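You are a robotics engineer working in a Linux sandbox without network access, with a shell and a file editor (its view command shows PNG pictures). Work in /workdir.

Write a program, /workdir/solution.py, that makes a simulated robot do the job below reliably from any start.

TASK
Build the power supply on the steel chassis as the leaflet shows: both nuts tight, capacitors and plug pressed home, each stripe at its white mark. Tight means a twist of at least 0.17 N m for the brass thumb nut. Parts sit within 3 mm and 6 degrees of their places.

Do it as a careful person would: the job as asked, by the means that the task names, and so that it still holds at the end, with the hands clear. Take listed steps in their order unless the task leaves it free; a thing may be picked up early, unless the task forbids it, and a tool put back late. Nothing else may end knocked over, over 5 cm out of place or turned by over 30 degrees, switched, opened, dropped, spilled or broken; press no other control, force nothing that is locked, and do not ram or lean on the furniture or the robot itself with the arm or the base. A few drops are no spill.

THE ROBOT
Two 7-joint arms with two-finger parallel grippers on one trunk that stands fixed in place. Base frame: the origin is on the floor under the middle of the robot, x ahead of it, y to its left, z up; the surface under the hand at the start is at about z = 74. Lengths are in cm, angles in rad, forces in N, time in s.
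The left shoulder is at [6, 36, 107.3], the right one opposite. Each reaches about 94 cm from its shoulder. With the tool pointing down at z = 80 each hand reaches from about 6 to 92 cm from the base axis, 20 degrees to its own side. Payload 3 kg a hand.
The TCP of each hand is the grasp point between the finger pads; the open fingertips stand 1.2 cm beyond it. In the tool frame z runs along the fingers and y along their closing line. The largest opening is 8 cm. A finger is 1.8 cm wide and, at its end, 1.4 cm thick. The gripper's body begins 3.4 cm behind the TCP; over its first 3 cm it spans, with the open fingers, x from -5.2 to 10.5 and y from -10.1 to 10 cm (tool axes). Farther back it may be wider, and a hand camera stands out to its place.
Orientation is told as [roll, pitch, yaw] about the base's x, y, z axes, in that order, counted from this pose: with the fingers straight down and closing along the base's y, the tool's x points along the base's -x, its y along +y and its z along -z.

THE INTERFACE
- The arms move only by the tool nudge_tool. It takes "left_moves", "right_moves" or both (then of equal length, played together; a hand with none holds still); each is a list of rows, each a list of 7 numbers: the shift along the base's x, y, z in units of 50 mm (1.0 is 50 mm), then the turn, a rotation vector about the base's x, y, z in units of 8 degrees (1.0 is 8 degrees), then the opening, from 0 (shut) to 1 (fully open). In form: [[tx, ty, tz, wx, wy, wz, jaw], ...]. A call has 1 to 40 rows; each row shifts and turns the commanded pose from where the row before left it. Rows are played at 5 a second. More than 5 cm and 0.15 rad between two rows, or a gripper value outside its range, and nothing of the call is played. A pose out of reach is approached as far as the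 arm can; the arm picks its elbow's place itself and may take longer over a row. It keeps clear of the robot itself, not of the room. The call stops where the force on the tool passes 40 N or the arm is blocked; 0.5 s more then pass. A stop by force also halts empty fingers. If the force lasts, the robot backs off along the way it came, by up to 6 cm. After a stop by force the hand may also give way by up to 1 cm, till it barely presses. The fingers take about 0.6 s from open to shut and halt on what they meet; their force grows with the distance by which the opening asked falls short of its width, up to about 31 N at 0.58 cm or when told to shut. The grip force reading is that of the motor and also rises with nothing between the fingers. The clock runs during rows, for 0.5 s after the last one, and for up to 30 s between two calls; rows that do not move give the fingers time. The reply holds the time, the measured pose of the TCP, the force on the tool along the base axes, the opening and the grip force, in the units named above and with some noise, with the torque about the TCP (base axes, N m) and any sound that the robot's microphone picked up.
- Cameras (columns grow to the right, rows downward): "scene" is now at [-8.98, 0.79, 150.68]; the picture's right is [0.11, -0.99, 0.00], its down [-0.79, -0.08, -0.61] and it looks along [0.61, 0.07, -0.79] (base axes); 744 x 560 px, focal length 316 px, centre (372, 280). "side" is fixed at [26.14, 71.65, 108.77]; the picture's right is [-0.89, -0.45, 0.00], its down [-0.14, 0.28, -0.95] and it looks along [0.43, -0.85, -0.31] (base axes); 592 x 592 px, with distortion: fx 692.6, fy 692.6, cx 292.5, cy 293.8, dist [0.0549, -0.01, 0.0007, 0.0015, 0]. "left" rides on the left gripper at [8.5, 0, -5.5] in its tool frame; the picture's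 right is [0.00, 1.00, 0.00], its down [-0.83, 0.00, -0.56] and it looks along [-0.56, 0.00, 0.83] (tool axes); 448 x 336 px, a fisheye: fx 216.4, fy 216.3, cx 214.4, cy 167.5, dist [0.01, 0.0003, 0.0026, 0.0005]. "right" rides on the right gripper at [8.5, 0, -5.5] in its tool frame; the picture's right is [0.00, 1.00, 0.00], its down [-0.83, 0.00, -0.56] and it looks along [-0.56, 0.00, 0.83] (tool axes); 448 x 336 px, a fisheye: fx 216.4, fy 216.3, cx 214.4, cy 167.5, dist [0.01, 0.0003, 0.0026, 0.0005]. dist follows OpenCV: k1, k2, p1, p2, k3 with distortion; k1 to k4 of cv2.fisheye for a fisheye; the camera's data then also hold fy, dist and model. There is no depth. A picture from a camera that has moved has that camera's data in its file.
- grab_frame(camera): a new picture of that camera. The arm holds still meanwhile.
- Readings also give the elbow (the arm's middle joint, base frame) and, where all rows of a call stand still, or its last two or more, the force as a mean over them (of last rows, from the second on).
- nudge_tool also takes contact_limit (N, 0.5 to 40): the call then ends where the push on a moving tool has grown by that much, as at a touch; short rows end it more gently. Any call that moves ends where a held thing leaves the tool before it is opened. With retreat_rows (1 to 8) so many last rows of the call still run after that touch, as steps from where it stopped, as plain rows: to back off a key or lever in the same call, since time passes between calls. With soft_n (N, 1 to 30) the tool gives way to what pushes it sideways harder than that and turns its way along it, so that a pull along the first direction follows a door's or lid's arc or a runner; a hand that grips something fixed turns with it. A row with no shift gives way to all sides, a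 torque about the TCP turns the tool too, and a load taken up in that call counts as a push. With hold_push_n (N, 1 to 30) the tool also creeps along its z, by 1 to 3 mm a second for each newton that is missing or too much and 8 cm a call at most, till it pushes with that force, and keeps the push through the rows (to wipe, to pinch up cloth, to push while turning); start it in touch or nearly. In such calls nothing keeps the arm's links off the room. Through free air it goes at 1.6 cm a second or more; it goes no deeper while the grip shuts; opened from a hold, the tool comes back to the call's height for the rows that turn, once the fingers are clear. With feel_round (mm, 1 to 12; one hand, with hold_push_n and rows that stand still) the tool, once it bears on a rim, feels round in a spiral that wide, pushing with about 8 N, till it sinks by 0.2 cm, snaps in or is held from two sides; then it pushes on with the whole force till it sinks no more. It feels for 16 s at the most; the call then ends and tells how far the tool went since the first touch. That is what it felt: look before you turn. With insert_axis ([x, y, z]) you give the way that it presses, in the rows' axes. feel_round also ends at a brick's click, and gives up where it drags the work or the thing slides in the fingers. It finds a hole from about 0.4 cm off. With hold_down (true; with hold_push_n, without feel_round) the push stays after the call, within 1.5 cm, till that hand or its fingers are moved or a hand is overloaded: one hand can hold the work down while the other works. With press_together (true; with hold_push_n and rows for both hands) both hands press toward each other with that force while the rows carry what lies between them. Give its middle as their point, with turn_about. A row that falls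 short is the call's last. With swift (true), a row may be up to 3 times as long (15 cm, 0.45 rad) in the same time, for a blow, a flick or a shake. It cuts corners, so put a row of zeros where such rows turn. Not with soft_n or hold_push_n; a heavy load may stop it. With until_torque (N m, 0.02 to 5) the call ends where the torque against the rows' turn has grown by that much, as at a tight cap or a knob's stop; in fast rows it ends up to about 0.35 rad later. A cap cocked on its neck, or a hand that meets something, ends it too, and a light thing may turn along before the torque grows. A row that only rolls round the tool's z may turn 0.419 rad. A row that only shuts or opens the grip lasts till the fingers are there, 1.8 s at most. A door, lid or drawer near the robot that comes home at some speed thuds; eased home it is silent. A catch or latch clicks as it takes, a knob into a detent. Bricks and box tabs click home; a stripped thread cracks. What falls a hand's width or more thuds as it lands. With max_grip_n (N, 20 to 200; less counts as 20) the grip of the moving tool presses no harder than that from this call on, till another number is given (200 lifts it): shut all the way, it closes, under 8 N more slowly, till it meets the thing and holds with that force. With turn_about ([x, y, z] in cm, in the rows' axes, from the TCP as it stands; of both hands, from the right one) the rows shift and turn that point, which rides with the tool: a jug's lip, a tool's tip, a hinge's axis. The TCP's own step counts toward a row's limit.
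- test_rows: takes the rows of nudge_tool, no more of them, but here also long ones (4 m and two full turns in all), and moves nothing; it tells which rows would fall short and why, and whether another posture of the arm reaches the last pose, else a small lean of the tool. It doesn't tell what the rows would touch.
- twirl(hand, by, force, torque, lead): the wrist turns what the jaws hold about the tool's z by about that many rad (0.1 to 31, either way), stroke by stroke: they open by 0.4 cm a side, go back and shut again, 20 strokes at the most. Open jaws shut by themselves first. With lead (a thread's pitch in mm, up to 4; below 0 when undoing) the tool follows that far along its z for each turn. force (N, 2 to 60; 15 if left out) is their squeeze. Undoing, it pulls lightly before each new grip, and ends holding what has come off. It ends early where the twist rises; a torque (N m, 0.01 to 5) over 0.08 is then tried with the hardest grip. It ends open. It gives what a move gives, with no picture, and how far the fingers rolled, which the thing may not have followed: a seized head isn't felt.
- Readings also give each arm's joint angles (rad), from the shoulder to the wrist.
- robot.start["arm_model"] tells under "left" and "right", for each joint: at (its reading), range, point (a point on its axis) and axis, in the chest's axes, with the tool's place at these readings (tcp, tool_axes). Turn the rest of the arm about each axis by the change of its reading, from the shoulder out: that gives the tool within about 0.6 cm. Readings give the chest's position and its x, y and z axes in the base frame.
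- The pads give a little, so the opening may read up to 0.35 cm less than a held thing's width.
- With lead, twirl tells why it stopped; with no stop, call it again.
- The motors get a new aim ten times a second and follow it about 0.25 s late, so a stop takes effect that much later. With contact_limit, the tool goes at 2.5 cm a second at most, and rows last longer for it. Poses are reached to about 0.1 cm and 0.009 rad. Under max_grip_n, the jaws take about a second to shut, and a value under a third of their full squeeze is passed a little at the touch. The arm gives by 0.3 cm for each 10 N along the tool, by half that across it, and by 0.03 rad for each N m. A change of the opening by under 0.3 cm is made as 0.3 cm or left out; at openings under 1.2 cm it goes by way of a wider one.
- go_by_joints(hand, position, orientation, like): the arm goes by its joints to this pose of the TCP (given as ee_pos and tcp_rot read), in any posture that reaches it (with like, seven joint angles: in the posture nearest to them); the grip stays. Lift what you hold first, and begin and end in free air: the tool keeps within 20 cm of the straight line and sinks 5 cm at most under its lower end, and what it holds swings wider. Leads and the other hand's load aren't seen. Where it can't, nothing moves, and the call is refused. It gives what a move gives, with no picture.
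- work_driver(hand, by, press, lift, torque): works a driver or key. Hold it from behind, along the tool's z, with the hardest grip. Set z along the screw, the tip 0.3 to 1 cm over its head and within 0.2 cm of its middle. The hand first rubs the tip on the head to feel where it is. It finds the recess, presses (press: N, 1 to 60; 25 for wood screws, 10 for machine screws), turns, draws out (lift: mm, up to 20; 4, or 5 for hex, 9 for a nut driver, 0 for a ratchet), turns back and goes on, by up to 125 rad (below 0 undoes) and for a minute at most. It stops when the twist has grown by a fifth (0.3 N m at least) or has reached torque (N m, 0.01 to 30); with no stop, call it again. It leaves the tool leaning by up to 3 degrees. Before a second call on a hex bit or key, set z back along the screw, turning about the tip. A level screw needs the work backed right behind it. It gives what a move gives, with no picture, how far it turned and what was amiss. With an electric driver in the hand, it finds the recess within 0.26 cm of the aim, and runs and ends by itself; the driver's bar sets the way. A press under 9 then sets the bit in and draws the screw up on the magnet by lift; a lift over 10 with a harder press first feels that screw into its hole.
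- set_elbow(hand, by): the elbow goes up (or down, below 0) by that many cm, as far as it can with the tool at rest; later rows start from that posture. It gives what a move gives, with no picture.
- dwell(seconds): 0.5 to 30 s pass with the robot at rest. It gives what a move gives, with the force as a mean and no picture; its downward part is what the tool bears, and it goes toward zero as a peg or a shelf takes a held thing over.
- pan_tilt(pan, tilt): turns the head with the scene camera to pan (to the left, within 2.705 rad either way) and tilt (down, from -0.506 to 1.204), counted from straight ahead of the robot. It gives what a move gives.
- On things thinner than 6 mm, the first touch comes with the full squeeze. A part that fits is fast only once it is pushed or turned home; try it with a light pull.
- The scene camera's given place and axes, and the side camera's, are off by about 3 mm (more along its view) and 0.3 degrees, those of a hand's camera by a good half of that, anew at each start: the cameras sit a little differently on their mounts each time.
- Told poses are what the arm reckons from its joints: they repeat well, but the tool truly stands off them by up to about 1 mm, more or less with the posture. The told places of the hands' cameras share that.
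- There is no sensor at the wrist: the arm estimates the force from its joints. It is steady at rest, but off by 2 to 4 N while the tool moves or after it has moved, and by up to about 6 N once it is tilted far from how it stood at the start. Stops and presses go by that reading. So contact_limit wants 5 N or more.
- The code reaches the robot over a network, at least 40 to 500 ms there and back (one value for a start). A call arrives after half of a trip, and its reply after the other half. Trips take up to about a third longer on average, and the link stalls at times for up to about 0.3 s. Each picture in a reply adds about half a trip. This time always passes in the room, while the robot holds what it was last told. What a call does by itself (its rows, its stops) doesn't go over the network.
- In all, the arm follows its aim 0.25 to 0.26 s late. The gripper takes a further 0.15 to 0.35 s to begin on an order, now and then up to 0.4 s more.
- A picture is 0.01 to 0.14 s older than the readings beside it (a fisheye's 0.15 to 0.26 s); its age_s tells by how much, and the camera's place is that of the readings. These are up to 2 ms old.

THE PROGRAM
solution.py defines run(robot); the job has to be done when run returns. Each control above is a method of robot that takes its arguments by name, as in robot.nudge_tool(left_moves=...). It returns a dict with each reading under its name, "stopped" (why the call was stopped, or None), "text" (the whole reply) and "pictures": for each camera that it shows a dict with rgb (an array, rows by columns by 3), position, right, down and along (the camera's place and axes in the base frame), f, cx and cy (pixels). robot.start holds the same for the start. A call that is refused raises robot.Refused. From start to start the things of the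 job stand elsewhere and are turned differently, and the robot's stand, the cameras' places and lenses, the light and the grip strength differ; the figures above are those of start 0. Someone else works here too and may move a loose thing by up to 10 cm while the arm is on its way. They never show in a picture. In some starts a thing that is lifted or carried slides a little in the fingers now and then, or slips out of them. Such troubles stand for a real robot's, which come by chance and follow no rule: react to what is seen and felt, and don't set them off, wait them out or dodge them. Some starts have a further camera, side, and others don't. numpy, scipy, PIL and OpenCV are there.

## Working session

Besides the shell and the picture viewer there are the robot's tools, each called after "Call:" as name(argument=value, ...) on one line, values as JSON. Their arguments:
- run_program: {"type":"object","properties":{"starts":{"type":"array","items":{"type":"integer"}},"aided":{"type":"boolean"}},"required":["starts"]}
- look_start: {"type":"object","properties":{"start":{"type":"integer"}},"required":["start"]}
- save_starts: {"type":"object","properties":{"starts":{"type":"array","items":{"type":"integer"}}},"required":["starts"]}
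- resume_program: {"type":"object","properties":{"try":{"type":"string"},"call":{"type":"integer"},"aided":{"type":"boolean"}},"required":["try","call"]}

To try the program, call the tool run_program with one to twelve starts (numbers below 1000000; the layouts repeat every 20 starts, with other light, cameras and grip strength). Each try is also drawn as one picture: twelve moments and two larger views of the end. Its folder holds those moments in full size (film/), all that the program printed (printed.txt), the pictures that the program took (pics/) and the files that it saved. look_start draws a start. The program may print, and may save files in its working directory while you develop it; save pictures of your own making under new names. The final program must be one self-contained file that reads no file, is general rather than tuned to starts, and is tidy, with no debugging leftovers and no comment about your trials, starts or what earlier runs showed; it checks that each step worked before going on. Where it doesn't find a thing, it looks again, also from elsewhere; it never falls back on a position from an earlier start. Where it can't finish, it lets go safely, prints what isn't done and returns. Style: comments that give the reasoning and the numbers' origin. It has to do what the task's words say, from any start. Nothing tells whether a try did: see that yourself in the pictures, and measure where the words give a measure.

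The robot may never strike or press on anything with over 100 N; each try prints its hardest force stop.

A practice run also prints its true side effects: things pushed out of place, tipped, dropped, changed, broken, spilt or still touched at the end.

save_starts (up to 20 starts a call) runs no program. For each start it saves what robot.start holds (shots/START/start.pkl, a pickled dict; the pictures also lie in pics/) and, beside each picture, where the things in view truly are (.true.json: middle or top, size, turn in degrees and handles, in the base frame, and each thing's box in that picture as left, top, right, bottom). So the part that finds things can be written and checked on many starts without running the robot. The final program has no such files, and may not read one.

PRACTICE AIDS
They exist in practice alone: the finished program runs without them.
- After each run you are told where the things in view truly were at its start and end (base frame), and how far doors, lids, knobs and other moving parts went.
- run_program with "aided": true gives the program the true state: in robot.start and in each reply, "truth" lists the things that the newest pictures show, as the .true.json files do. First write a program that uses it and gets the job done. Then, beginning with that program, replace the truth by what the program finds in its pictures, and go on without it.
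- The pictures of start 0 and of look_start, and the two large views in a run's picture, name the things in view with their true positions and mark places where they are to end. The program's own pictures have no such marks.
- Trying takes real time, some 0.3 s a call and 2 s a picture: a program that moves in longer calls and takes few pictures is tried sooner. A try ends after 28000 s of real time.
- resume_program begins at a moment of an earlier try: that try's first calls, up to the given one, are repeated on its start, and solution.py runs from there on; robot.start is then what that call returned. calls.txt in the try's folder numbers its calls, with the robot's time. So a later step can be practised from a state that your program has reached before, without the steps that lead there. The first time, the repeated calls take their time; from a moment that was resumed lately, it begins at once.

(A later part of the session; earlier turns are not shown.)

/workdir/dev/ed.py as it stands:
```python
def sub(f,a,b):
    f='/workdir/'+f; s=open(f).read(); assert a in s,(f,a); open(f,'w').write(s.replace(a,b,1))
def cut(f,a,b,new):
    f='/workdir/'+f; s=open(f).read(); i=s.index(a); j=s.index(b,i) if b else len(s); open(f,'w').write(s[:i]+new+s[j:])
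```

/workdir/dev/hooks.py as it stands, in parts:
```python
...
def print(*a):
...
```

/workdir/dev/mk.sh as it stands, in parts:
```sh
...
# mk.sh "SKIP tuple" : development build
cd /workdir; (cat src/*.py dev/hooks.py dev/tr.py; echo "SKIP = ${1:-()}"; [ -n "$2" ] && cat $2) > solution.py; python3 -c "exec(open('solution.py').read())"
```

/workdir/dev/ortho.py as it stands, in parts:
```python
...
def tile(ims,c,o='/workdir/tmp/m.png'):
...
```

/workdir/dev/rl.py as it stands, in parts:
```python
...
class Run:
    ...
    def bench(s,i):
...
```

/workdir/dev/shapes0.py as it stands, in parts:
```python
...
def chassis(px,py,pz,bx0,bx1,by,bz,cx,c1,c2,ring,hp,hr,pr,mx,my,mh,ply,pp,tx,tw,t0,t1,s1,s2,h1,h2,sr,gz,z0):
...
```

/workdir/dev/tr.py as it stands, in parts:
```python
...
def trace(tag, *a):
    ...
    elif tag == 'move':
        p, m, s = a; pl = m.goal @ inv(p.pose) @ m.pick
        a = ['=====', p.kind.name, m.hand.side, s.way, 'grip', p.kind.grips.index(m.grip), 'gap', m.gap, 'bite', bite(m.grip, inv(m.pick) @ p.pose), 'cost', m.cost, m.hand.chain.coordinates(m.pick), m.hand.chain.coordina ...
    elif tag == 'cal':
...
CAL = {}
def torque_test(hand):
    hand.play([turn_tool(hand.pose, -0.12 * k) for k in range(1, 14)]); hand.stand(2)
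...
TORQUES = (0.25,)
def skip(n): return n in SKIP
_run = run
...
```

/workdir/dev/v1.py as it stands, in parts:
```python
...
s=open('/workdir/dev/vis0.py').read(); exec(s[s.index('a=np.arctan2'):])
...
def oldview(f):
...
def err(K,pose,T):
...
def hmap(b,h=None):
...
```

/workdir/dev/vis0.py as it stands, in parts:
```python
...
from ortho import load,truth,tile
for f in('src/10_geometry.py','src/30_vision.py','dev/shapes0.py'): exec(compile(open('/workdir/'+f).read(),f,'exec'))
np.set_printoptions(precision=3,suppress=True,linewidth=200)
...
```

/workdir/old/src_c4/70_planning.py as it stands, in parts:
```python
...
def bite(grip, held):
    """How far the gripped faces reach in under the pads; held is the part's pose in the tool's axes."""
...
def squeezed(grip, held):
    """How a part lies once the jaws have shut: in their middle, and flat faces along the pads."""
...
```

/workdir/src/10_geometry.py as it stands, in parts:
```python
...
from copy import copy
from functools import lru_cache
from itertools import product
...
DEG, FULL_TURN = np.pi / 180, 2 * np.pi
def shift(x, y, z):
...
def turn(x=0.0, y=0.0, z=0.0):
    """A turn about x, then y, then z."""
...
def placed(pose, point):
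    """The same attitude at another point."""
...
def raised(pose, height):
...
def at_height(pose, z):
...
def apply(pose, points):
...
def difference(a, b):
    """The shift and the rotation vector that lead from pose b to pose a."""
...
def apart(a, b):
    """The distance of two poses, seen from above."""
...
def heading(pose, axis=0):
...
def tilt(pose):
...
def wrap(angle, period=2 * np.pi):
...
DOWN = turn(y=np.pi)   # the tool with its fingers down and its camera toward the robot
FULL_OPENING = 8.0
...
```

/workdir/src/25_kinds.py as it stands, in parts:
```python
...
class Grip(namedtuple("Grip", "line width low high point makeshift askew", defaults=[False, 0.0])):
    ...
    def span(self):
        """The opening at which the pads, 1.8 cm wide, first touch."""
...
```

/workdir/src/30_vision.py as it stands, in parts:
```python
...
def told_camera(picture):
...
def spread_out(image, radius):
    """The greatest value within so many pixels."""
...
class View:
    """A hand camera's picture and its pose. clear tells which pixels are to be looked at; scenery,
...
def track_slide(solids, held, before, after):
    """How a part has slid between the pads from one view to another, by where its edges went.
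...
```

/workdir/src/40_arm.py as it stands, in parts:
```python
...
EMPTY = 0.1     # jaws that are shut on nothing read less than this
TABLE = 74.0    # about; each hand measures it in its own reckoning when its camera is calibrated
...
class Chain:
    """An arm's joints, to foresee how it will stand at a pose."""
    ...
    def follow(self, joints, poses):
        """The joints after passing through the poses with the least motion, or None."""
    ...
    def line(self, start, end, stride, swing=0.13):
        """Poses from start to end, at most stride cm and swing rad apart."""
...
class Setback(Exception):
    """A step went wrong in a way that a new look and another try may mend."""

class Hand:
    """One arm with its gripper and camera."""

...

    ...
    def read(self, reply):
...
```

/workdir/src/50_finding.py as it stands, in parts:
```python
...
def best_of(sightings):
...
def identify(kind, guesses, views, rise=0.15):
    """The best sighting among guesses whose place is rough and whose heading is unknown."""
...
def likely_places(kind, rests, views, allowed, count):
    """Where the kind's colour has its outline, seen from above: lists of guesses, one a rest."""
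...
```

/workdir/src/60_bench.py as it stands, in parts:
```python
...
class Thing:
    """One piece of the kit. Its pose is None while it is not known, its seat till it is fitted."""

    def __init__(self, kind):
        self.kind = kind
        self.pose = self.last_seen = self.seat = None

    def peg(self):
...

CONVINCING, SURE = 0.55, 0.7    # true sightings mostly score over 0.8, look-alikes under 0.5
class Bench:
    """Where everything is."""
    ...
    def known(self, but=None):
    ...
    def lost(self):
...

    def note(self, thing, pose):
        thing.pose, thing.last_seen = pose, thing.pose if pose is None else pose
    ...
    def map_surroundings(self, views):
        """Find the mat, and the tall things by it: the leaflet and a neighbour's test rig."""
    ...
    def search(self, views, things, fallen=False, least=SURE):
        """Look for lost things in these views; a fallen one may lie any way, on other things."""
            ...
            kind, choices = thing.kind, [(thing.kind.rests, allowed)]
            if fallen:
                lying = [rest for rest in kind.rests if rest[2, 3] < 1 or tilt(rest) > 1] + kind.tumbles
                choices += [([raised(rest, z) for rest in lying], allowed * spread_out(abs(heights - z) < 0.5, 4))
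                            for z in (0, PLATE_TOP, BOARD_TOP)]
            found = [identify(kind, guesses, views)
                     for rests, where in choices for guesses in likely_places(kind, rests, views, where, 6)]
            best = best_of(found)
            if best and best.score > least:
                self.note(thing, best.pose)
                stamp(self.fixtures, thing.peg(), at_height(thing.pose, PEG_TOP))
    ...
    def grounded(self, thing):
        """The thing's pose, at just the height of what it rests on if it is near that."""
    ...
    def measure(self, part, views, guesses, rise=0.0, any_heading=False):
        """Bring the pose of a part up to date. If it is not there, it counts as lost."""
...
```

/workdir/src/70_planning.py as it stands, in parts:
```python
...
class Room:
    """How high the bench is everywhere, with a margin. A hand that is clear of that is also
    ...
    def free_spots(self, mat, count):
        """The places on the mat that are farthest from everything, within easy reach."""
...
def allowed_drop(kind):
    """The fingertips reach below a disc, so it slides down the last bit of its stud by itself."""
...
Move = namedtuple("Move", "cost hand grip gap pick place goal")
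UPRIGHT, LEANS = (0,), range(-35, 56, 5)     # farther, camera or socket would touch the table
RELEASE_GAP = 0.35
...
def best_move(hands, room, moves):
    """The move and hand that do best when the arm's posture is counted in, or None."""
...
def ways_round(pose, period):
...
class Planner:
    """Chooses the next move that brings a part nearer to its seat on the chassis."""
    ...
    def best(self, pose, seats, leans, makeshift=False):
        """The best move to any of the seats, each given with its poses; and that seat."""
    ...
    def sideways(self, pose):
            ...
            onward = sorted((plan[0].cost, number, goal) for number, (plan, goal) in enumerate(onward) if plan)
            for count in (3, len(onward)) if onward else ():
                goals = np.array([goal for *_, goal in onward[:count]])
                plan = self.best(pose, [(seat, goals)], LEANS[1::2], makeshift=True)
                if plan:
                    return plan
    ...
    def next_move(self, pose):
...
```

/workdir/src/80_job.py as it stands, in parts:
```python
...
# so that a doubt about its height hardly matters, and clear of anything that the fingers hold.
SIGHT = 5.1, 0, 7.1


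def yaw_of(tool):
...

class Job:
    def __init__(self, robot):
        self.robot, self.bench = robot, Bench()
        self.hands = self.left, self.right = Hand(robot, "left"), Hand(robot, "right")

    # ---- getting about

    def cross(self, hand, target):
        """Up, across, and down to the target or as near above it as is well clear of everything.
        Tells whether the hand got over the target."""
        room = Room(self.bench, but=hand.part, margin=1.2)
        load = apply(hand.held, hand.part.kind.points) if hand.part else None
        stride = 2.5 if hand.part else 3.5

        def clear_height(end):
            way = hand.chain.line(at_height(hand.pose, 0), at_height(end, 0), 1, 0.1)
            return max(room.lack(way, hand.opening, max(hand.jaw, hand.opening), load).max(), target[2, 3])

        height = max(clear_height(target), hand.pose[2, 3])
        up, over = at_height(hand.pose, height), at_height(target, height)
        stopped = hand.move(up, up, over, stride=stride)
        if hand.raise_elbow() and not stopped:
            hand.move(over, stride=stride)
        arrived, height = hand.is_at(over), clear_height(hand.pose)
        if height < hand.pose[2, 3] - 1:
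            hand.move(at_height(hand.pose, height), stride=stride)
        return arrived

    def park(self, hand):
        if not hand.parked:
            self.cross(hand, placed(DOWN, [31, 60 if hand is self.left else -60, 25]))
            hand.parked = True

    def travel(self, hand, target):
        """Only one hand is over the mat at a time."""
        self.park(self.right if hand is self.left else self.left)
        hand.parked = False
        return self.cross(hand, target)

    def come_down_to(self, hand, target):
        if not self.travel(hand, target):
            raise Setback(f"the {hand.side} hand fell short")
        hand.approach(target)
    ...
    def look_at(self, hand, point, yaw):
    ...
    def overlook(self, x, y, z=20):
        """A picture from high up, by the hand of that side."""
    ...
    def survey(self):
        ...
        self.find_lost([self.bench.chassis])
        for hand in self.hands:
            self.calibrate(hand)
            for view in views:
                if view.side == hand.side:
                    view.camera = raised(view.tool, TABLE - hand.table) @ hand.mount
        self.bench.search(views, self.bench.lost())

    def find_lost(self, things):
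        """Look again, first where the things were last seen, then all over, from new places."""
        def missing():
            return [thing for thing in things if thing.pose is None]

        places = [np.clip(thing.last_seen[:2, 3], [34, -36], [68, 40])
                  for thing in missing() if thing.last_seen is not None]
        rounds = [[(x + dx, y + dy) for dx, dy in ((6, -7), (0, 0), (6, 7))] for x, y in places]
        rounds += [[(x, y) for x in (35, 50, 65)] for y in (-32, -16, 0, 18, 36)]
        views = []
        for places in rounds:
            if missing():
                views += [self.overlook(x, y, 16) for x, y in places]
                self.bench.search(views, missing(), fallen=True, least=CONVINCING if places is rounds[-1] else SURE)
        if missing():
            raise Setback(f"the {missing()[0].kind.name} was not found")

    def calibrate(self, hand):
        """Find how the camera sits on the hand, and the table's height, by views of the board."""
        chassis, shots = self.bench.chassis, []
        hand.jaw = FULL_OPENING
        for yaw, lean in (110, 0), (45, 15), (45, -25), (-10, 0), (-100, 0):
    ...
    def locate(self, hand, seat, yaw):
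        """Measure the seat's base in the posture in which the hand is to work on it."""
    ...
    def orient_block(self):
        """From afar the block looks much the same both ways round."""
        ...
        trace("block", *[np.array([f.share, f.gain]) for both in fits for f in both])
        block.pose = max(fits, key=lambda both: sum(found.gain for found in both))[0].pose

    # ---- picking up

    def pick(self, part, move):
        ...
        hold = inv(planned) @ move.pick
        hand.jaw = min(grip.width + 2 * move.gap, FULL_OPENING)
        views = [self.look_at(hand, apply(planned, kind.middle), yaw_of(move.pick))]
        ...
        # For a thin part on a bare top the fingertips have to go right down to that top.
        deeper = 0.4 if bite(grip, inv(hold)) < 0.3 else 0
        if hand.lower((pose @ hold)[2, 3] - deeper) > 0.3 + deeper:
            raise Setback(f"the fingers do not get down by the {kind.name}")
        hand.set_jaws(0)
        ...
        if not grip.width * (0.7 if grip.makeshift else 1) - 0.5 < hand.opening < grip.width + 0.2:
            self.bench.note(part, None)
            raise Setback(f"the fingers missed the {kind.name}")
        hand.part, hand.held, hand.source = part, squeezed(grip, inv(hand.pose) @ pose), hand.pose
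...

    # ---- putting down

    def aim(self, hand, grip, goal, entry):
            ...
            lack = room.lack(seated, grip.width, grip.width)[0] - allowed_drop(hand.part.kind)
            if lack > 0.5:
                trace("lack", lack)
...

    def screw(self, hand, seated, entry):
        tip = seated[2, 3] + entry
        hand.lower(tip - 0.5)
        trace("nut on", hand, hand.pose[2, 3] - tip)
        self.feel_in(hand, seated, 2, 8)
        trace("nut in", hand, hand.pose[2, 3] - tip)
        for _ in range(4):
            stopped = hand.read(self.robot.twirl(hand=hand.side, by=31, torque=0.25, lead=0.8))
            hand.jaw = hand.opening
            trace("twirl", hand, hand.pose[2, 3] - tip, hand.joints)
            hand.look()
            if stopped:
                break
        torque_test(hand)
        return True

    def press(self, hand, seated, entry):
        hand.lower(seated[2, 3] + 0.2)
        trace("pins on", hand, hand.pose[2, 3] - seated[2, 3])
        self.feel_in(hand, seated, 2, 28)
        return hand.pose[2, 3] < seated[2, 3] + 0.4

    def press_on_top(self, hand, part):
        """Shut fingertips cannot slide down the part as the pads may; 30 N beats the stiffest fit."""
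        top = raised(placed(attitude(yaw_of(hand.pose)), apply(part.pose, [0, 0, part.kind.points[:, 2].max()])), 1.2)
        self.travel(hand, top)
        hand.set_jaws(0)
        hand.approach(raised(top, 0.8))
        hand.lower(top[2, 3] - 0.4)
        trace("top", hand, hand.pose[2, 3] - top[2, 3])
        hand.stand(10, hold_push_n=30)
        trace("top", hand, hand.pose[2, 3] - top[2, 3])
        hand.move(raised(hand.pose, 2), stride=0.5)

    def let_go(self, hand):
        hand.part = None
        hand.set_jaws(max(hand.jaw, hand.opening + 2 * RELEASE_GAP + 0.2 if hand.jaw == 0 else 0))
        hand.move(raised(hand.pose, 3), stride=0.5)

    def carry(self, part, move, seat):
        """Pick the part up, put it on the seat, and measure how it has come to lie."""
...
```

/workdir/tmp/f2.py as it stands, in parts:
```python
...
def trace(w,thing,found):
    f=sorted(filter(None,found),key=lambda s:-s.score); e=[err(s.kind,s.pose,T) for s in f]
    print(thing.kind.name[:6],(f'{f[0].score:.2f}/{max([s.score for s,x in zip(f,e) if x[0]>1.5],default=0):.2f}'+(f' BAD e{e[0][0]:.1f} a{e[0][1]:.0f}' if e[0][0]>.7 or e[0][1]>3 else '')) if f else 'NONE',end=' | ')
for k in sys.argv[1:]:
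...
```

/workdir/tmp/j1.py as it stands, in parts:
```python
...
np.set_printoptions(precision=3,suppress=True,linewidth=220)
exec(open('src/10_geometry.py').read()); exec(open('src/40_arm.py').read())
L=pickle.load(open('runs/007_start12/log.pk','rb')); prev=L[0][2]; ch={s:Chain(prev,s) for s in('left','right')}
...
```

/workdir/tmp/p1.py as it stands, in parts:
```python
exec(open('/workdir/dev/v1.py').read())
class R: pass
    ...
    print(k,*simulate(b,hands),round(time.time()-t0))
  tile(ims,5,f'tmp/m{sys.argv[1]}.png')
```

```bash
cd /workdir && python3 - <<'E'
exec(open('dev/ed.py').read())
f='src/70_planning.py'
cut(f,'            for count in (3, len(onward))','                if plan:','''            for makeshift, count in product((False, True), (3, len(onward))) if onward else ():
                goals = np.array([goal for *_, goal in onward[:count]])
                plan = self.best(pose, [(seat, goals)], LEANS[1::2], makeshift)
''')
E
(python3 tmp/p1.py a 0 1 2 3 4 5 6 7 8 9 > tmp/o1 &  python3 tmp/p1.py b 10 11 12 13 14 15 16 17 18 19; wait; cat tmp/o1)
```

```text
10 plu:Rl[-20, -20]nLs[55, -35]b0.5 cap:RlRs[55, -35] 6
11 plu:Rl[30, 30]nLs[55, -35]b0.5 cap:RlRs[55, -35] cap:Rl[10, 10]Rs[55, -35]b0.5 4
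12 plu:RlLs[55, -35]b0.5 cap:Ll[30, 30]Ls[55, -35] 4
13 plu:RlLs[55, -35]b0.5 cap:Rl[10, 10]g1Rs[55, -35] 4
14 cap:RlRs[55, -35] cap:Rl[10, 10]Rs[-35, 55] 5
15 plu:LlLs[55, -35]b0.5 cap:RlLs[55, -35] cap:Rl[30, 30]Ls[55, -35] 7
16 plu:RlLs[-35, 55] 3
17 plu:Ls[55, -35]b0.5 cap:Rl[20, 20]Rs[55, -35] cap:RlRs[55, -35] 6
18 cap:Rl[20, 20]Rs[55, -35] cap:Rl[-10, -10]Rs[55, -35] 5
19 plu:Ls[55, -35]b0.5 cap:Rlg1Rs[55, -35] cap:Rlg9Rs[55, -35] 5
0 rec:Llg7L cap:RlRs[55, -35] cap:Rl[20, 20]Rs[55, -35]b0.4 6
1 plu:Rl[30, 30]nLs[55, -35]b0.5 cap:RlRs[55, -35] 6
2 plu:Ls[-35, 55] cap:RlRs[55, -35] cap:Rl[20, 20]nRs[55, -35]b0.5 4
3 tra:Ll[10, 10]L plu:LlLs[55, -35]b0.5 cap:Rl[20, 20]Rs[55, -35] 11
4 thu:Rl[10, 10]R plu:RlLs[-35, 55] cap:Rl[10, 10]Rs[55, -35] 13
5 cap:RlRs[-35, 55] cap:RlRs[55, -35]b0.5 4
6 plu:Ls[55, -35]b0.5 4
7 cap:Rs[55, -35] cap:RlRs[55, -35] 4
8 plu:Rl[40, 40]nLs[-35, 55] 3
9 plu:Ls[55, -35]b0.5 cap:RlRs[55, -35] cap:Rl[30, 30]Rs[55, -35]b0.5 3
```

```bash
cd /workdir && python3 - <<'E'
exec(open('dev/ed.py').read())
f='src/70_planning.py'
cut(f,'            for makeshift, count in','                if plan:','''            for count in (3, len(onward)) if onward else ():
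                goals = np.array([goal for *_, goal in onward[:count]])
                plan = self.best(pose, [(seat, goals)], LEANS[1::2], makeshift=True)
''')
sub('src/10_geometry.py','from functools import lru_cache','from functools import lru_cache, partial')
f='src/40_arm.py'
cut(f,'class Hand:',None,'''class Mishap(Setback):
    """A setback by which things near the hand may have been moved."""


class Hand:
    """One arm with its gripper and camera."""

    ROW_UNITS = np.array([5] * 3 + [8 * DEG] * 3)

    def __init__(self, robot, side):
        self.robot, self.side, self.table = robot, side, TABLE
        self.chain = Chain(robot.start, side)
        # Its load; that part's pose in the tool's axes; a view, and that pose, as it was gripped.
        self.part = self.held = self.as_gripped = None
        self.read(robot.start)
        self.jaw = FULL_OPENING
        self.mount = inv(raised(self.pose, TABLE)) @ told_camera(robot.start["pictures"][side])
        self.parked = False

    def read(self, reply):
        position, angles, self.force, self.moment, self.joints = (
            np.array(reply[f"{self.side}_{name}"])
            for name in ("ee_pos", "tcp_rot", "wrist_force", "moment", "joint angles"))
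        self.pose = raised(shift(*position), -self.table) @ turn(*angles) @ DOWN
        self.opening = reply[f"{self.side}_width"]
        self.reply = reply
        if self.part:
            self.part.pose = self.pose @ self.held
        return reply["stopped"] or ""

    def play(self, poses, **options):
        """Pass through the poses, a row for each. Tells whether it stopped early."""
        for first in range(0, len(poses), 40):
            way = [self.pose, *poses[first:first + 40]]
            rows = [[*(difference(b, a) / self.ROW_UNITS).round(5).tolist(), self.jaw / FULL_OPENING]
                    for a, b in zip(way, way[1:])]
            stopped = self.read(self.robot.nudge_tool(**{f"{self.side}_moves": rows}, **options))
            if self.part and (self.opening < EMPTY or "left the tool" in stopped):
                raise Mishap(f"the {self.part.kind.name} slipped out")
            if stopped or not self.is_at(way[-1], 2):
                return bool(stopped)
        return False

    def move(self, *targets, stride=3.0, **options):
        """Go straight from target to target; a last row stands still, so that the arm is at rest."""
        poses = [self.pose]
        for target in targets:
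            poses += self.chain.line(poses[-1], target, stride)
        return self.play(poses[1:] + poses[-1:], **options)

    def stand(self, rows=2, **options):
        return self.play([self.pose] * rows, **options)

    def set_jaws(self, opening):
        self.jaw = min(float(opening), FULL_OPENING)
        self.stand(3)

    def rest(self, seconds):
        self.read(self.robot.dwell(seconds=seconds))

    def look(self):
        """A picture is up to 0.26 s older than the readings, so the arm has to rest first."""
        self.rest(0.5)
        picture = self.robot.grab_frame(camera=self.side)["pictures"][self.side]
        return View(picture, self.side, self.pose, self.mount, self.opening)

    def is_at(self, target, within=0.5):
        miss = difference(target, self.pose)
        return norm(miss[:3]) < within and norm(miss[3:]) < 0.06

    def approach(self, target):
        """A slow move near things, which has to arrive; it would stop at a touch."""
        touched = all(self.move(target, stride=0.45, contact_limit=10) for _ in range(2))
        if not self.is_at(target):
            raise Mishap("the hand met something") if touched else Setback("the arm fell short")

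    def settle(self, target, within=0.035):
        """The joints stick and leave the tool up to 1 mm off: shift it sideways till it is there."""
        for _ in range(5):
            miss = difference(target, self.pose)[:2]
            if norm(miss) < within:
                break
            self.play([shift(*0.85 * miss, 0) @ self.pose])

    def lower(self, height, stride=0.15, limit=6):
        """Straight down till a touch. The force reading drifts on the way, so a stop counts only
        if a second one comes at the same place. Gives how far above the height it ends."""
        for _ in range(3):
            start = self.pose
            drop = start[2, 3] - height
            steps = np.linspace(0, -drop, int(abs(drop) / stride) + 2)[1:]
            stopped = self.play([raised(start, step) for step in steps], contact_limit=limit)
            if not stopped or start[2, 3] - self.pose[2, 3] < 0.1 or self.pose[2, 3] < height + 0.1:
                break
        return self.pose[2, 3] - height

    def feel(self, width, push):
        """Press down and feel round, in a spiral so many mm wide, for the way in."""
        self.stand(5, hold_push_n=push, feel_round=width, insert_axis=[0, 0, -1])

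    def twirl(self, angle):
        """Run a nut down its M5 thread, whose pitch is 0.8 mm. Tells whether it came to a stop."""
        stopped = self.read(self.robot.twirl(hand=self.side, by=angle, torque=0.25, lead=0.8))
        self.jaw = self.opening
        return bool(stopped)

    def wring(self):
        """Turn a nut on with the full grip, up to 0.3 N m, near which the pads slip. Gives the twist.

        The joints' friction adds about 0.1 N m to the reading, so that is first read with open
        jaws; and a reading scatters by 0.05 N m, so three in a row are averaged.
        """
        def twist():
            self.play([self.pose @ turn(z=angle) for angle in (0.025, 0.05)])
            return self.moment[2]

        self.move(self.pose @ turn(z=-1.1))
        idle = np.mean([twist() for _ in range(7)][2:])
        self.set_jaws(0)
        twists = []
        while len(twists) < 6 or len(twists) < 13 and np.mean(twists[-3:]) < 0.3:
            twists.append(twist() - idle)
        trace("wring", idle, np.array(twists))
        return np.convolve(twists, np.ones(3) / 3, "valid").max()

    def raise_elbow(self):
        """Turns of the tool let the arm's plane tip to the side, where reach and clearance are
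        unknown. Tells whether that had to be mended."""
        tipped = abs(np.sin(self.joints[1]) * np.sin(self.joints[2])) > 0.22
        if tipped:
            self.read(self.robot.set_elbow(hand=self.side, by=30))
        return tipped

    def unwind(self, pose):
        """Go by the joints to a pose with the tool down, into the posture that the plans foresee."""
        like = self.chain.follow(self.chain.rest, self.chain.line(self.chain.tool, pose, 5))
        self.read(self.robot.go_by_joints(
            hand=self.side, position=raised(pose, self.table)[:3, 3].tolist(), orientation=[0, 0, 0],
            like=(self.chain.rest if like is None else like).tolist()))
''')
f='src/60_bench.py'
sub(f,'''"""One piece of the kit. Its pose is None while it is not known, its seat till it is fitted."""''','''"""One piece of the kit. Its pose is None while it is not known, its seat till it is fitted;
    bound_for is where it was last being taken."""''')
sub(f,'self.pose = self.last_seen = self.seat = None','self.pose = self.last_seen = self.bound_for = self.seat = None')
sub(f,'''    def note(self''','''    def loose(self):
        return [thing for thing in self.known() if thing.kind.grips and thing.seat is None]

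    def note(self''')
cut(f,'            if fallen:\n','            if best and best.score','''            if fallen:
                lying = [np.eye(4), *(rest for rest in kind.rests if tilt(rest) > 1), *kind.tumbles]
                choices += [([raised(rest, z) for rest in lying], allowed * spread_out(abs(heights - z) < 0.5, 4))
                            for z in (0, PLATE_TOP, BOARD_TOP)]
            places = [place for rests, where in choices for place in likely_places(kind, rests, views, where, 6)]
            places += [[pose] for pose in (thing.last_seen, thing.bound_for) if pose is not None]
            found = [identify(kind, guesses, views) for guesses in places]
            best = best_of(found)
''')
f='src/80_job.py'
cut(f,'class Job:','    def travel(','''class Job:
    def __init__(self, robot):
        self.robot, self.bench = robot, Bench()
        self.hands = self.left, self.right = Hand(robot, "left"), Hand(robot, "right")
        self.setbacks, self.block_oriented = 0, False

    # ---- getting about

    def cross(self, hand, target):
        """Up, across, and down to the target or as near above it as is well clear of everything.
        Tells whether the hand got over the target."""
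        room = Room(self.bench, but=hand.part, margin=1.2)
        load = apply(hand.held, hand.part.kind.points) if hand.part else None

        def clear_height(end):
            way = hand.chain.line(at_height(hand.pose, 0), at_height(end, 0), 1, 0.1)
            return room.lack(way, *sorted((hand.jaw, hand.opening)), load).max()

        def go(*targets):
            if hand.move(*targets, stride=2.5 if hand.part else 3.5):
                raise Mishap("the hand met something on its way")

        for _ in range(3):
            start, height = hand.pose, clear_height(target)
            up, over = (at_height(pose, max(pose[2, 3], height)) for pose in (start, target))
            go(up, up, over)
            if not hand.raise_elbow() and (hand.is_at(over) or hand.is_at(start)):
                break
        arrived, height = hand.is_at(over), max(clear_height(hand.pose), target[2, 3])
        if height < hand.pose[2, 3] - 1:
            go(at_height(hand.pose, height))
        return arrived

    def park(self, hand):
        if not hand.parked:
            spot = placed(DOWN, [31, 60 if hand is self.left else -60, 25])
            if not self.cross(hand, spot) or abs(hand.joints[2]) > 0.7:
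                trace("UNWIND", hand, hand.joints)
                hand.unwind(spot)
            hand.parked = True

''')
sub(f,'raise Setback(f"the {hand.side} hand fell short")','raise Setback("the arm fell short")')
cut(f,'        for hand in self.hands:\n            self.calibrate','    def calibrate','''        for hand in self.hands:
            table = hand.table
            self.calibrate(hand)
            for view in views:
                if view.side == hand.side:
                    view.camera = raised(view.tool, table - hand.table) @ hand.mount
        self.bench.search(views, self.bench.lost())
        return True

    def find_lost(self, things):
        """Look again, first where the things were last seen, then all over; each time from new places."""
        def missing():
            return [thing for thing in things if thing.pose is None]

        places = [np.clip(thing.last_seen[:2, 3], [34, -36], [66, 40])
                  for thing in missing() if thing.last_seen is not None]
        ring = self.setbacks + np.arange(3) * FULL_TURN / 3
        rounds = [np.c_[x + 3 + 6 * np.cos(ring), y + 6 * np.sin(ring)] for x, y in places]
        rounds += [[(x, y + 3 * np.cos(ring[0])) for x in (35, 50, 65)] for y in (-32, -16, 0, 18, 36)]
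        views = []
        for places in rounds:
            if missing():
                views += [self.overlook(x, y, 16) for x, y in places]
                self.bench.search(views, missing(), fallen=True, least=CONVINCING if places is rounds[-1] else SURE)
        if missing():
            raise Setback(f"the {missing()[0].kind.name} was not found")

''')
sub(f,'''[0].pose

    # ---- picking up''','''[0].pose
        self.block_oriented = True

    # ---- picking up''')
sub(f,'min(grip.width + 2 * move.gap, FULL_OPENING)','min(grip.span() + 2 * move.gap, FULL_OPENING)')
sub(f,'bite(grip, inv(hold))','grip.bite(inv(hold))')
cut(f,'            raise Setback(f"the fingers do not get down','    # ---- putting down','''            raise Mishap(f"the fingers do not get down by the {kind.name}")
        hand.set_jaws(0)
        trace("shut", hand, difference(hand.pose, pose @ hold))
        if not grip.width - 0.5 < hand.opening < grip.span() + 0.2:
            self.bench.note(part, None)
            raise Setback(f"the fingers missed the {kind.name}")
        hand.part, hand.held = part, grip.squeezed(hand.pose, pose)
        hand.as_gripped = hand.look(), hand.held
        trace("grip", part, part.pose)
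        hand.move(raised(hand.pose, 1.5), stride=0.4)

    def check_hold(self, hand, view):
        """Follow the part if it slides in the fingers. Tells whether it has since the last look."""
        first_view, held = hand.as_gripped
        slide, found, unmoved = track_slide(hand.part.kind.solids, held, first_view, view)
        if found > unmoved + 0.08:
            held = slide @ held
        change = difference(held, hand.held)
        trace("SLID" if found > unmoved + 0.08 else "hold", hand.part, hand.pose @ held, found, unmoved, *[change][:int(change.any())])
        if found < 0.35:    # in another light over half of the edges are still found
            raise Setback(f"the {hand.part.kind.name} has turned in the fingers")
        hand.held = held
        hand.read(hand.reply)
        return norm(change[:3]) > 0.1

''')
sub(f,'if lack > 0.5:','if lack > 0.25:')
cut(f,'    def screw(',None,'''    def screw(self, hand, seated, entry):
        """Start the nut by a turn and a half."""
        tip = seated[2, 3] + entry
        if hand.lower(tip - 0.5) > 0.35 and not self.feel_in(hand, seated, 3, 8):
            return False
        trace("nut on", hand, hand.pose[2, 3] - tip)
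        hand.part = None
        hand.twirl(3 * np.pi)
        return True

    def press(self, hand, seated, entry):
        """Start the pins in their holes. The pads would slide down the part from about 25 N on."""
        hand.lower(seated[2, 3] + 0.2)
        trace("pins on", hand, hand.pose[2, 3] - seated[2, 3])
        return self.feel_in(hand, seated, 2, 18) and hand.pose[2, 3] < seated[2, 3] + 0.45

    def let_go(self, hand):
        hand.part = None
        if hand.jaw == 0:
            hand.set_jaws(hand.opening + 2 * RELEASE_GAP + 0.2)     # the pads spring back by 0.2
        hand.move(raised(hand.pose, 3), stride=0.5)

    def inspect(self, hand, part, seat, guesses, yaw):
        """Measure how the part has come to lie, from close by and from above."""
        views = [hand.look(), self.look_at(hand, apply(part.pose, part.kind.middle), yaw)]
        if seat.base is self.bench.chassis:
            self.locate(hand, seat, yaw)
        self.bench.measure(part, views, guesses, rise=0.1, any_heading=part.kind.period == FULL_TURN)

    def carry(self, part, move, seat):
        hand, goal = move.hand, move.goal
        trace("move", part, move, seat)
        on_base = inv(seat.base.pose) @ goal if seat.base else None
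        self.pick(part, move)
        part.bound_for = goal
        for _ in range(3):
            if seat.base:
                self.locate(hand, seat, yaw_of(move.place))
                goal = seat.base.pose @ on_base
            seated = self.aim(hand, move.grip, goal, seat.entry)
            if getattr(self, seat.way)(hand, seated, seat.entry):
                break
            trace("AGAIN", hand)
            hand.move(at_height(hand.pose, seated[2, 3] + seat.entry + 1), stride=0.4)
        else:
            raise Setback(f"the {part.kind.name} does not go in")
        trace("down", hand, inv(hand.pose[:3, :3]) @ difference(hand.pose, seated)[:3])
        guesses = [shift(*difference(hand.pose, seated)[:2], 0) @ goal, part.pose]
        self.let_go(hand)
        self.inspect(hand, part, seat, guesses, yaw_of(seated))

    # ---- making fast

    def reach_for(self, part, seat, height, opening):
        """Bring a hand to just above this height over the seat. Gives the hand, and its pose there."""
        def there(tool):
            return placed(tool, apply(seat.base.pose @ seat.pose, [0, 0, height]))

        room, poses = Room(self.bench, but=part), ways_round(there(DOWN), 0)
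        moves = [Move(max(lack, -1), None, None, 0, pose, pose, None)
                 for pose, lack in zip(poses, room.lack(poses, opening, opening)) if lack < 0.2]
        move = best_move(self.hands, room, moves)
        if not move:
            raise Setback(f"there is no room to work on the {part.kind.name}")
        move.hand.jaw = opening
        self.locate(move.hand, seat, yaw_of(move.pick))
        self.come_down_to(move.hand, raised(there(move.pick), 1))
        return move.hand, there(move.pick)

    def tighten(self, nut, seat):
        """A new grip, right on the stud's axis, keeps the turning from dragging the chassis."""
        height = nut.pose[2, 3] - seat.pose[2, 3] + nut.kind.grips[0].point[2] + 0.1
        hand, pose = self.reach_for(nut, seat, height, 3.6)
        hand.settle(pose)
        hand.lower(pose[2, 3])
        for _ in range(4):
            if hand.twirl(31):
                break
        trace("twirl", hand, hand.pose[2, 3] - pose[2, 3])
        twist = hand.wring()
        self.let_go(hand)
        self.inspect(hand, nut, seat, [seat.base.pose @ seat.pose, nut.pose], yaw_of(pose))
        if twist < TIGHT + 0.03:
            raise Setback("the nut is not tight yet")

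    def press_home(self, part, seat):
        """Press with the shut fingertips, harder than the stiffest fit of 25 N needs."""
        hand, home = self.reach_for(part, seat, part.kind.points[:, 2].max() + 1.2, 0)
        hand.lower(home[2, 3] - 0.3)
        trace("top", hand, hand.pose[2, 3] - home[2, 3])
        hand.stand(10, hold_push_n=30)
        trace("top", hand, hand.pose[2, 3] - home[2, 3])
        hand.move(raised(hand.pose, -0.15), stride=0.05)    # 5 N more, by the arm's give
        trace("top", hand, hand.pose[2, 3] - home[2, 3])
        proud = hand.pose[2, 3] - home[2, 3]
        hand.move(raised(home, 3), stride=0.5)
        if proud > 0.2:     # pins that have not snapped in hold it up by over 0.4 cm
            raise Setback(f"the {part.kind.name} is not home yet")
        part.pose = at_height(part.pose, seat.pose[2, 3])

    # ---- the steps

    def advance(self, part, seat):
        """One move that brings the part nearer to its seat."""
        if seat.way == "press" and tilt(part.pose) > 0.3 and not self.block_oriented:
            self.orient_block()
        part.pose = self.bench.grounded(part)
        plan = Planner(self.bench, self.hands, part, seat).next_move(part.pose)
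        if not plan:
            raise Mishap(f"there is no room to grip the {part.kind.name}")
        self.carry(part, *plan)

    def stand_up(self, part, seat):
        """Tells whether the part is upright; if not, makes a move toward that."""
        if tilt(part.pose) < 0.3:
            return True
        self.advance(part, seat)
        return False

    def install(self, kind, seat):
        """Does the next thing toward having a part of this kind on the seat; tells when it is."""
        def is_set(proud=0.0):
            miss = inv(seat.base.pose @ seat.pose) @ part.pose
            askew = abs(wrap(heading(miss), kind.period)) if kind.period else 0
            if norm(miss[:3, 3]) < 1.5: trace("seated?", miss[:3, 3], askew / DEG, tilt(miss) / DEG)
            return norm(miss[:2, 3]) < 0.3 and miss[2, 3] < 0.3 + proud and max(askew, tilt(miss)) < 5 * DEG

        part = min((thing for thing in self.bench.loose() if thing.kind is kind),
                   key=lambda thing: (tilt(thing.pose) > 0.3, apart(thing.pose, seat.base.pose @ seat.pose)))
        make_fast = {"screw": self.tighten, "press": self.press_home}.get(seat.way)
        if not is_set(seat.entry if make_fast else 0):
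            self.advance(part, seat)
            return False
        if make_fast:
            make_fast(part, seat)
        if is_set():
            part.seat = seat.pose
        return part.seat is not None

    def withdraw(self):
        for hand in self.hands:
            self.park(hand)
        return True

    # ---- setbacks

    def put_back(self, hand):
        """Set the held part down where it came from; a disc, which might miss its peg, on the mat."""
        view, held = hand.as_gripped
        goal = view.tool @ held
        if allowed_drop(hand.part.kind):
            spots = Room(self.bench, but=hand.part).free_spots(self.bench.mat, 1)
            goal = placed(goal, next(spots, goal)[:3, 3])
        hand.move(raised(hand.pose, 1.5), stride=0.4)
        self.come_down_to(hand, raised(goal @ inv(hand.held), 2))
        hand.lower(hand.pose[2, 3] - 2.3)

    def recover(self, setback):
        """Hands empty and up. What was held, or may have been moved, has to be found anew."""
        self.setbacks, self.block_oriented = self.setbacks + 1, False
        for hand in (hand for hand in self.hands if not hand.parked):
            hand.rest(1)
            doubtful = [thing for thing in self.bench.loose() if thing is hand.part
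                        or isinstance(setback, Mishap) and apart(thing.pose, hand.pose) < 15]
            if hand.part and hand.opening > EMPTY:
                with suppress(Setback):
                    self.put_back(hand)
            self.let_go(hand)
            for thing in doubtful:
                self.bench.note(thing, None)

    def persist(self, step, needed=()):
        """Repeat a step till it tells that it is done. The needed things are first found, if lost."""
        allowed = self.setbacks + 7
        for _ in range(20):
            try:
                self.find_lost(needed)
                if step():
                    return True
            except (Setback, self.robot.Refused, np.linalg.LinAlgError) as setback:
                print(f"Setback: {setback}.")
                self.recover(setback)
                if self.setbacks > allowed:
                    break
        return False

    def build(self):
        todo, things = steps(self.bench.chassis), self.bench.things
        going = self.persist(self.survey)
        while todo and going:
            kind, seat = todo[0]
            if seat.way == "press":
                # Righting a part takes room, of which there is most before the board is filled.
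                for part in sorted(self.bench.loose(), key=lambda thing: thing.pose[0, 3]):
                    self.persist(partial(self.stand_up, part, seat), things)
            going = skip(11 - len(todo)) or self.persist(partial(self.install, kind, seat), things)
            if going:
                todo.pop(0)
        self.persist(self.withdraw)
        print("Not fitted: " + ", ".join(kind.name for kind, _ in todo) if todo else "The power supply is built.")


def run(robot):
    Job(robot).build()
''')
sub(f,'SIGHT = 5.1, 0, 7.1\n','SIGHT = 5.1, 0, 7.1\nTIGHT = 0.17    # N m, as the task asks\n')
sub(f,'raise Mishap(f"there is no room to grip','self.bench.note(part, None)\n            raise Setback(f"there is no room to grip')
f='dev/tr.py'
sub(f,"p, m, s = a; pl = m.goal @ inv(p.pose) @ m.pick","p, m, s = a; pl = m.place")
sub(f,"bite(m.grip, inv(m.pick) @ p.pose)","m.grip.bite(inv(pl) @ m.goal)")
cut(f,'def torque_test','def skip','')
E
dev/mk.sh; python3 -m pyflakes solution.py 2>/dev/null | head
cat > tmp/f1.py <<'E'
exec(open('/workdir/dev/v1.py').read())
ims=[]
def trace(w,thing,found):
    f=sorted(filter(None,found),key=lambda s:-s.score); e=[err(s.kind,s.pose,T) for s in f]
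    print(thing.kind.name[:4],(f'{f[0].score:.2f}/{max([s.score for s,x in zip(f,e) if x[0]>1.5],default=0):.2f}'.replace('0.','.')+(f' BAD e{e[0][0]:.1f} a{e[0][1]:.0f}' if e[0][0]>.5 or e[0][1]>3 else '')) if f else 'NONE',end=' ')
for k in sys.argv[2:]:
    views=[];T=[]
    for f in sorted(glob.glob(f'runs/005_start{k}/survey_*.pkl')):
        r,v=oldview(f); views.append(v); T+=r['truth']
    t0=time.time(); b=Bench(); b.map_surroundings(views); b.search(views,b.lost()); print(k,round(time.time()-t0,1)); ims.append(hmap(b))
tile(ims,3,f'tmp/m{sys.argv[1]}.png')
E
python3 tmp/f1.py a 0 4 6 > tmp/o1 & python3 tmp/f1.py b 9 12 15; wait; cat tmp/o1; python3 tmp/c2.py 014_start22 | grep -E "TRUE|\["
```

```text
chas 1.31/.00 tran 1.18/.00 capa 1.07/.22 capa 1.05/.22 plug 1.16/.00 rubb 1.21/.28 rubb 1.03/.28 stee 1.25/.44 wood 1.23/.00 heat 1.04/.00 thum 1.42/.00 thum 1.38/.00 rect .97/.17 9 22.6
chas 1.16/.00 tran 1.34/.00 capa 1.49/.19 capa 1.17/.19 plug 1.40/.00 rubb 1.13/.23 rubb 1.01/.23 stee 1.04/.38 wood 1.19/.00 heat .87/.00 thum 1.08/.00 thum .90/.00 rect .81/.00 12 21.7
chas 1.15/.00 tran 1.18/.00 capa 1.14/.33 capa .98/.33 plug 1.40/.00 rubb 1.29/.30 rubb 1.20/.30 stee 1.08/.64 wood 1.22/.00 heat 1.24/.00 thum 1.15/.00 thum 1.13/.00 rect .75/.00 15 23.0
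chas 1.18/.00 tran .96/.00 capa 1.21/.22 capa 1.19/.22 plug 1.34/.00 rubb 1.22/.14 rubb .95/.14 stee .94/.56 wood 1.07/.00 heat 1.03/.00 thum 1.52/.00 thum 1.21/.00 rect .51/.17 0 25.4
chas 1.32/.00 tran 1.49/.00 capa 1.50/.28 capa 1.34/.28 plug 1.36/.00 rubb 1.16/.18 rubb 1.10/.18 stee 1.05/.41 wood 1.21/.00 heat 1.17/.00 thum 1.47/.00 thum 1.28/.00 rect 1.18/.32 4 27.8
chas 1.24/.00 tran 1.26/.00 capa 1.45/.25 capa 1.37/.25 plug 1.42/.00 rubb 1.11/.36 rubb 1.06/.36 stee .93/.38 wood 1.01/.00 heat 1.02/.00 thum 1.27/.00 thum 1.21/.00 rect .82/.12 6 19.5
heat | 272 .17/.10 [-.01 -.04] 1 TRUE [-2.63  8.13] t0 l-1 
thumb | 412 .61/.61 | 417 .58/.04 [.   .36] 0 TRUE [-.01  .36] t0 l0 | 420 .56/.04 [.   .36] 0 TRUE [-.01  .35] t1 l-1 
plug | 530 .78/.78 | 537 .80/.79 [.02 .06] 3 
capaci | 576 .55/.34 [-.05 -.07] 0 TRUE [-.   -.08] t0 l0 | 579 .63/.38 [-.05 -.07] 0 TRUE [ .04 -.09] t14 l-14 | 582 .63/.36 [-.06 -.07] 0 TRUE [-.03 -.1 ] t14 l-14 
```

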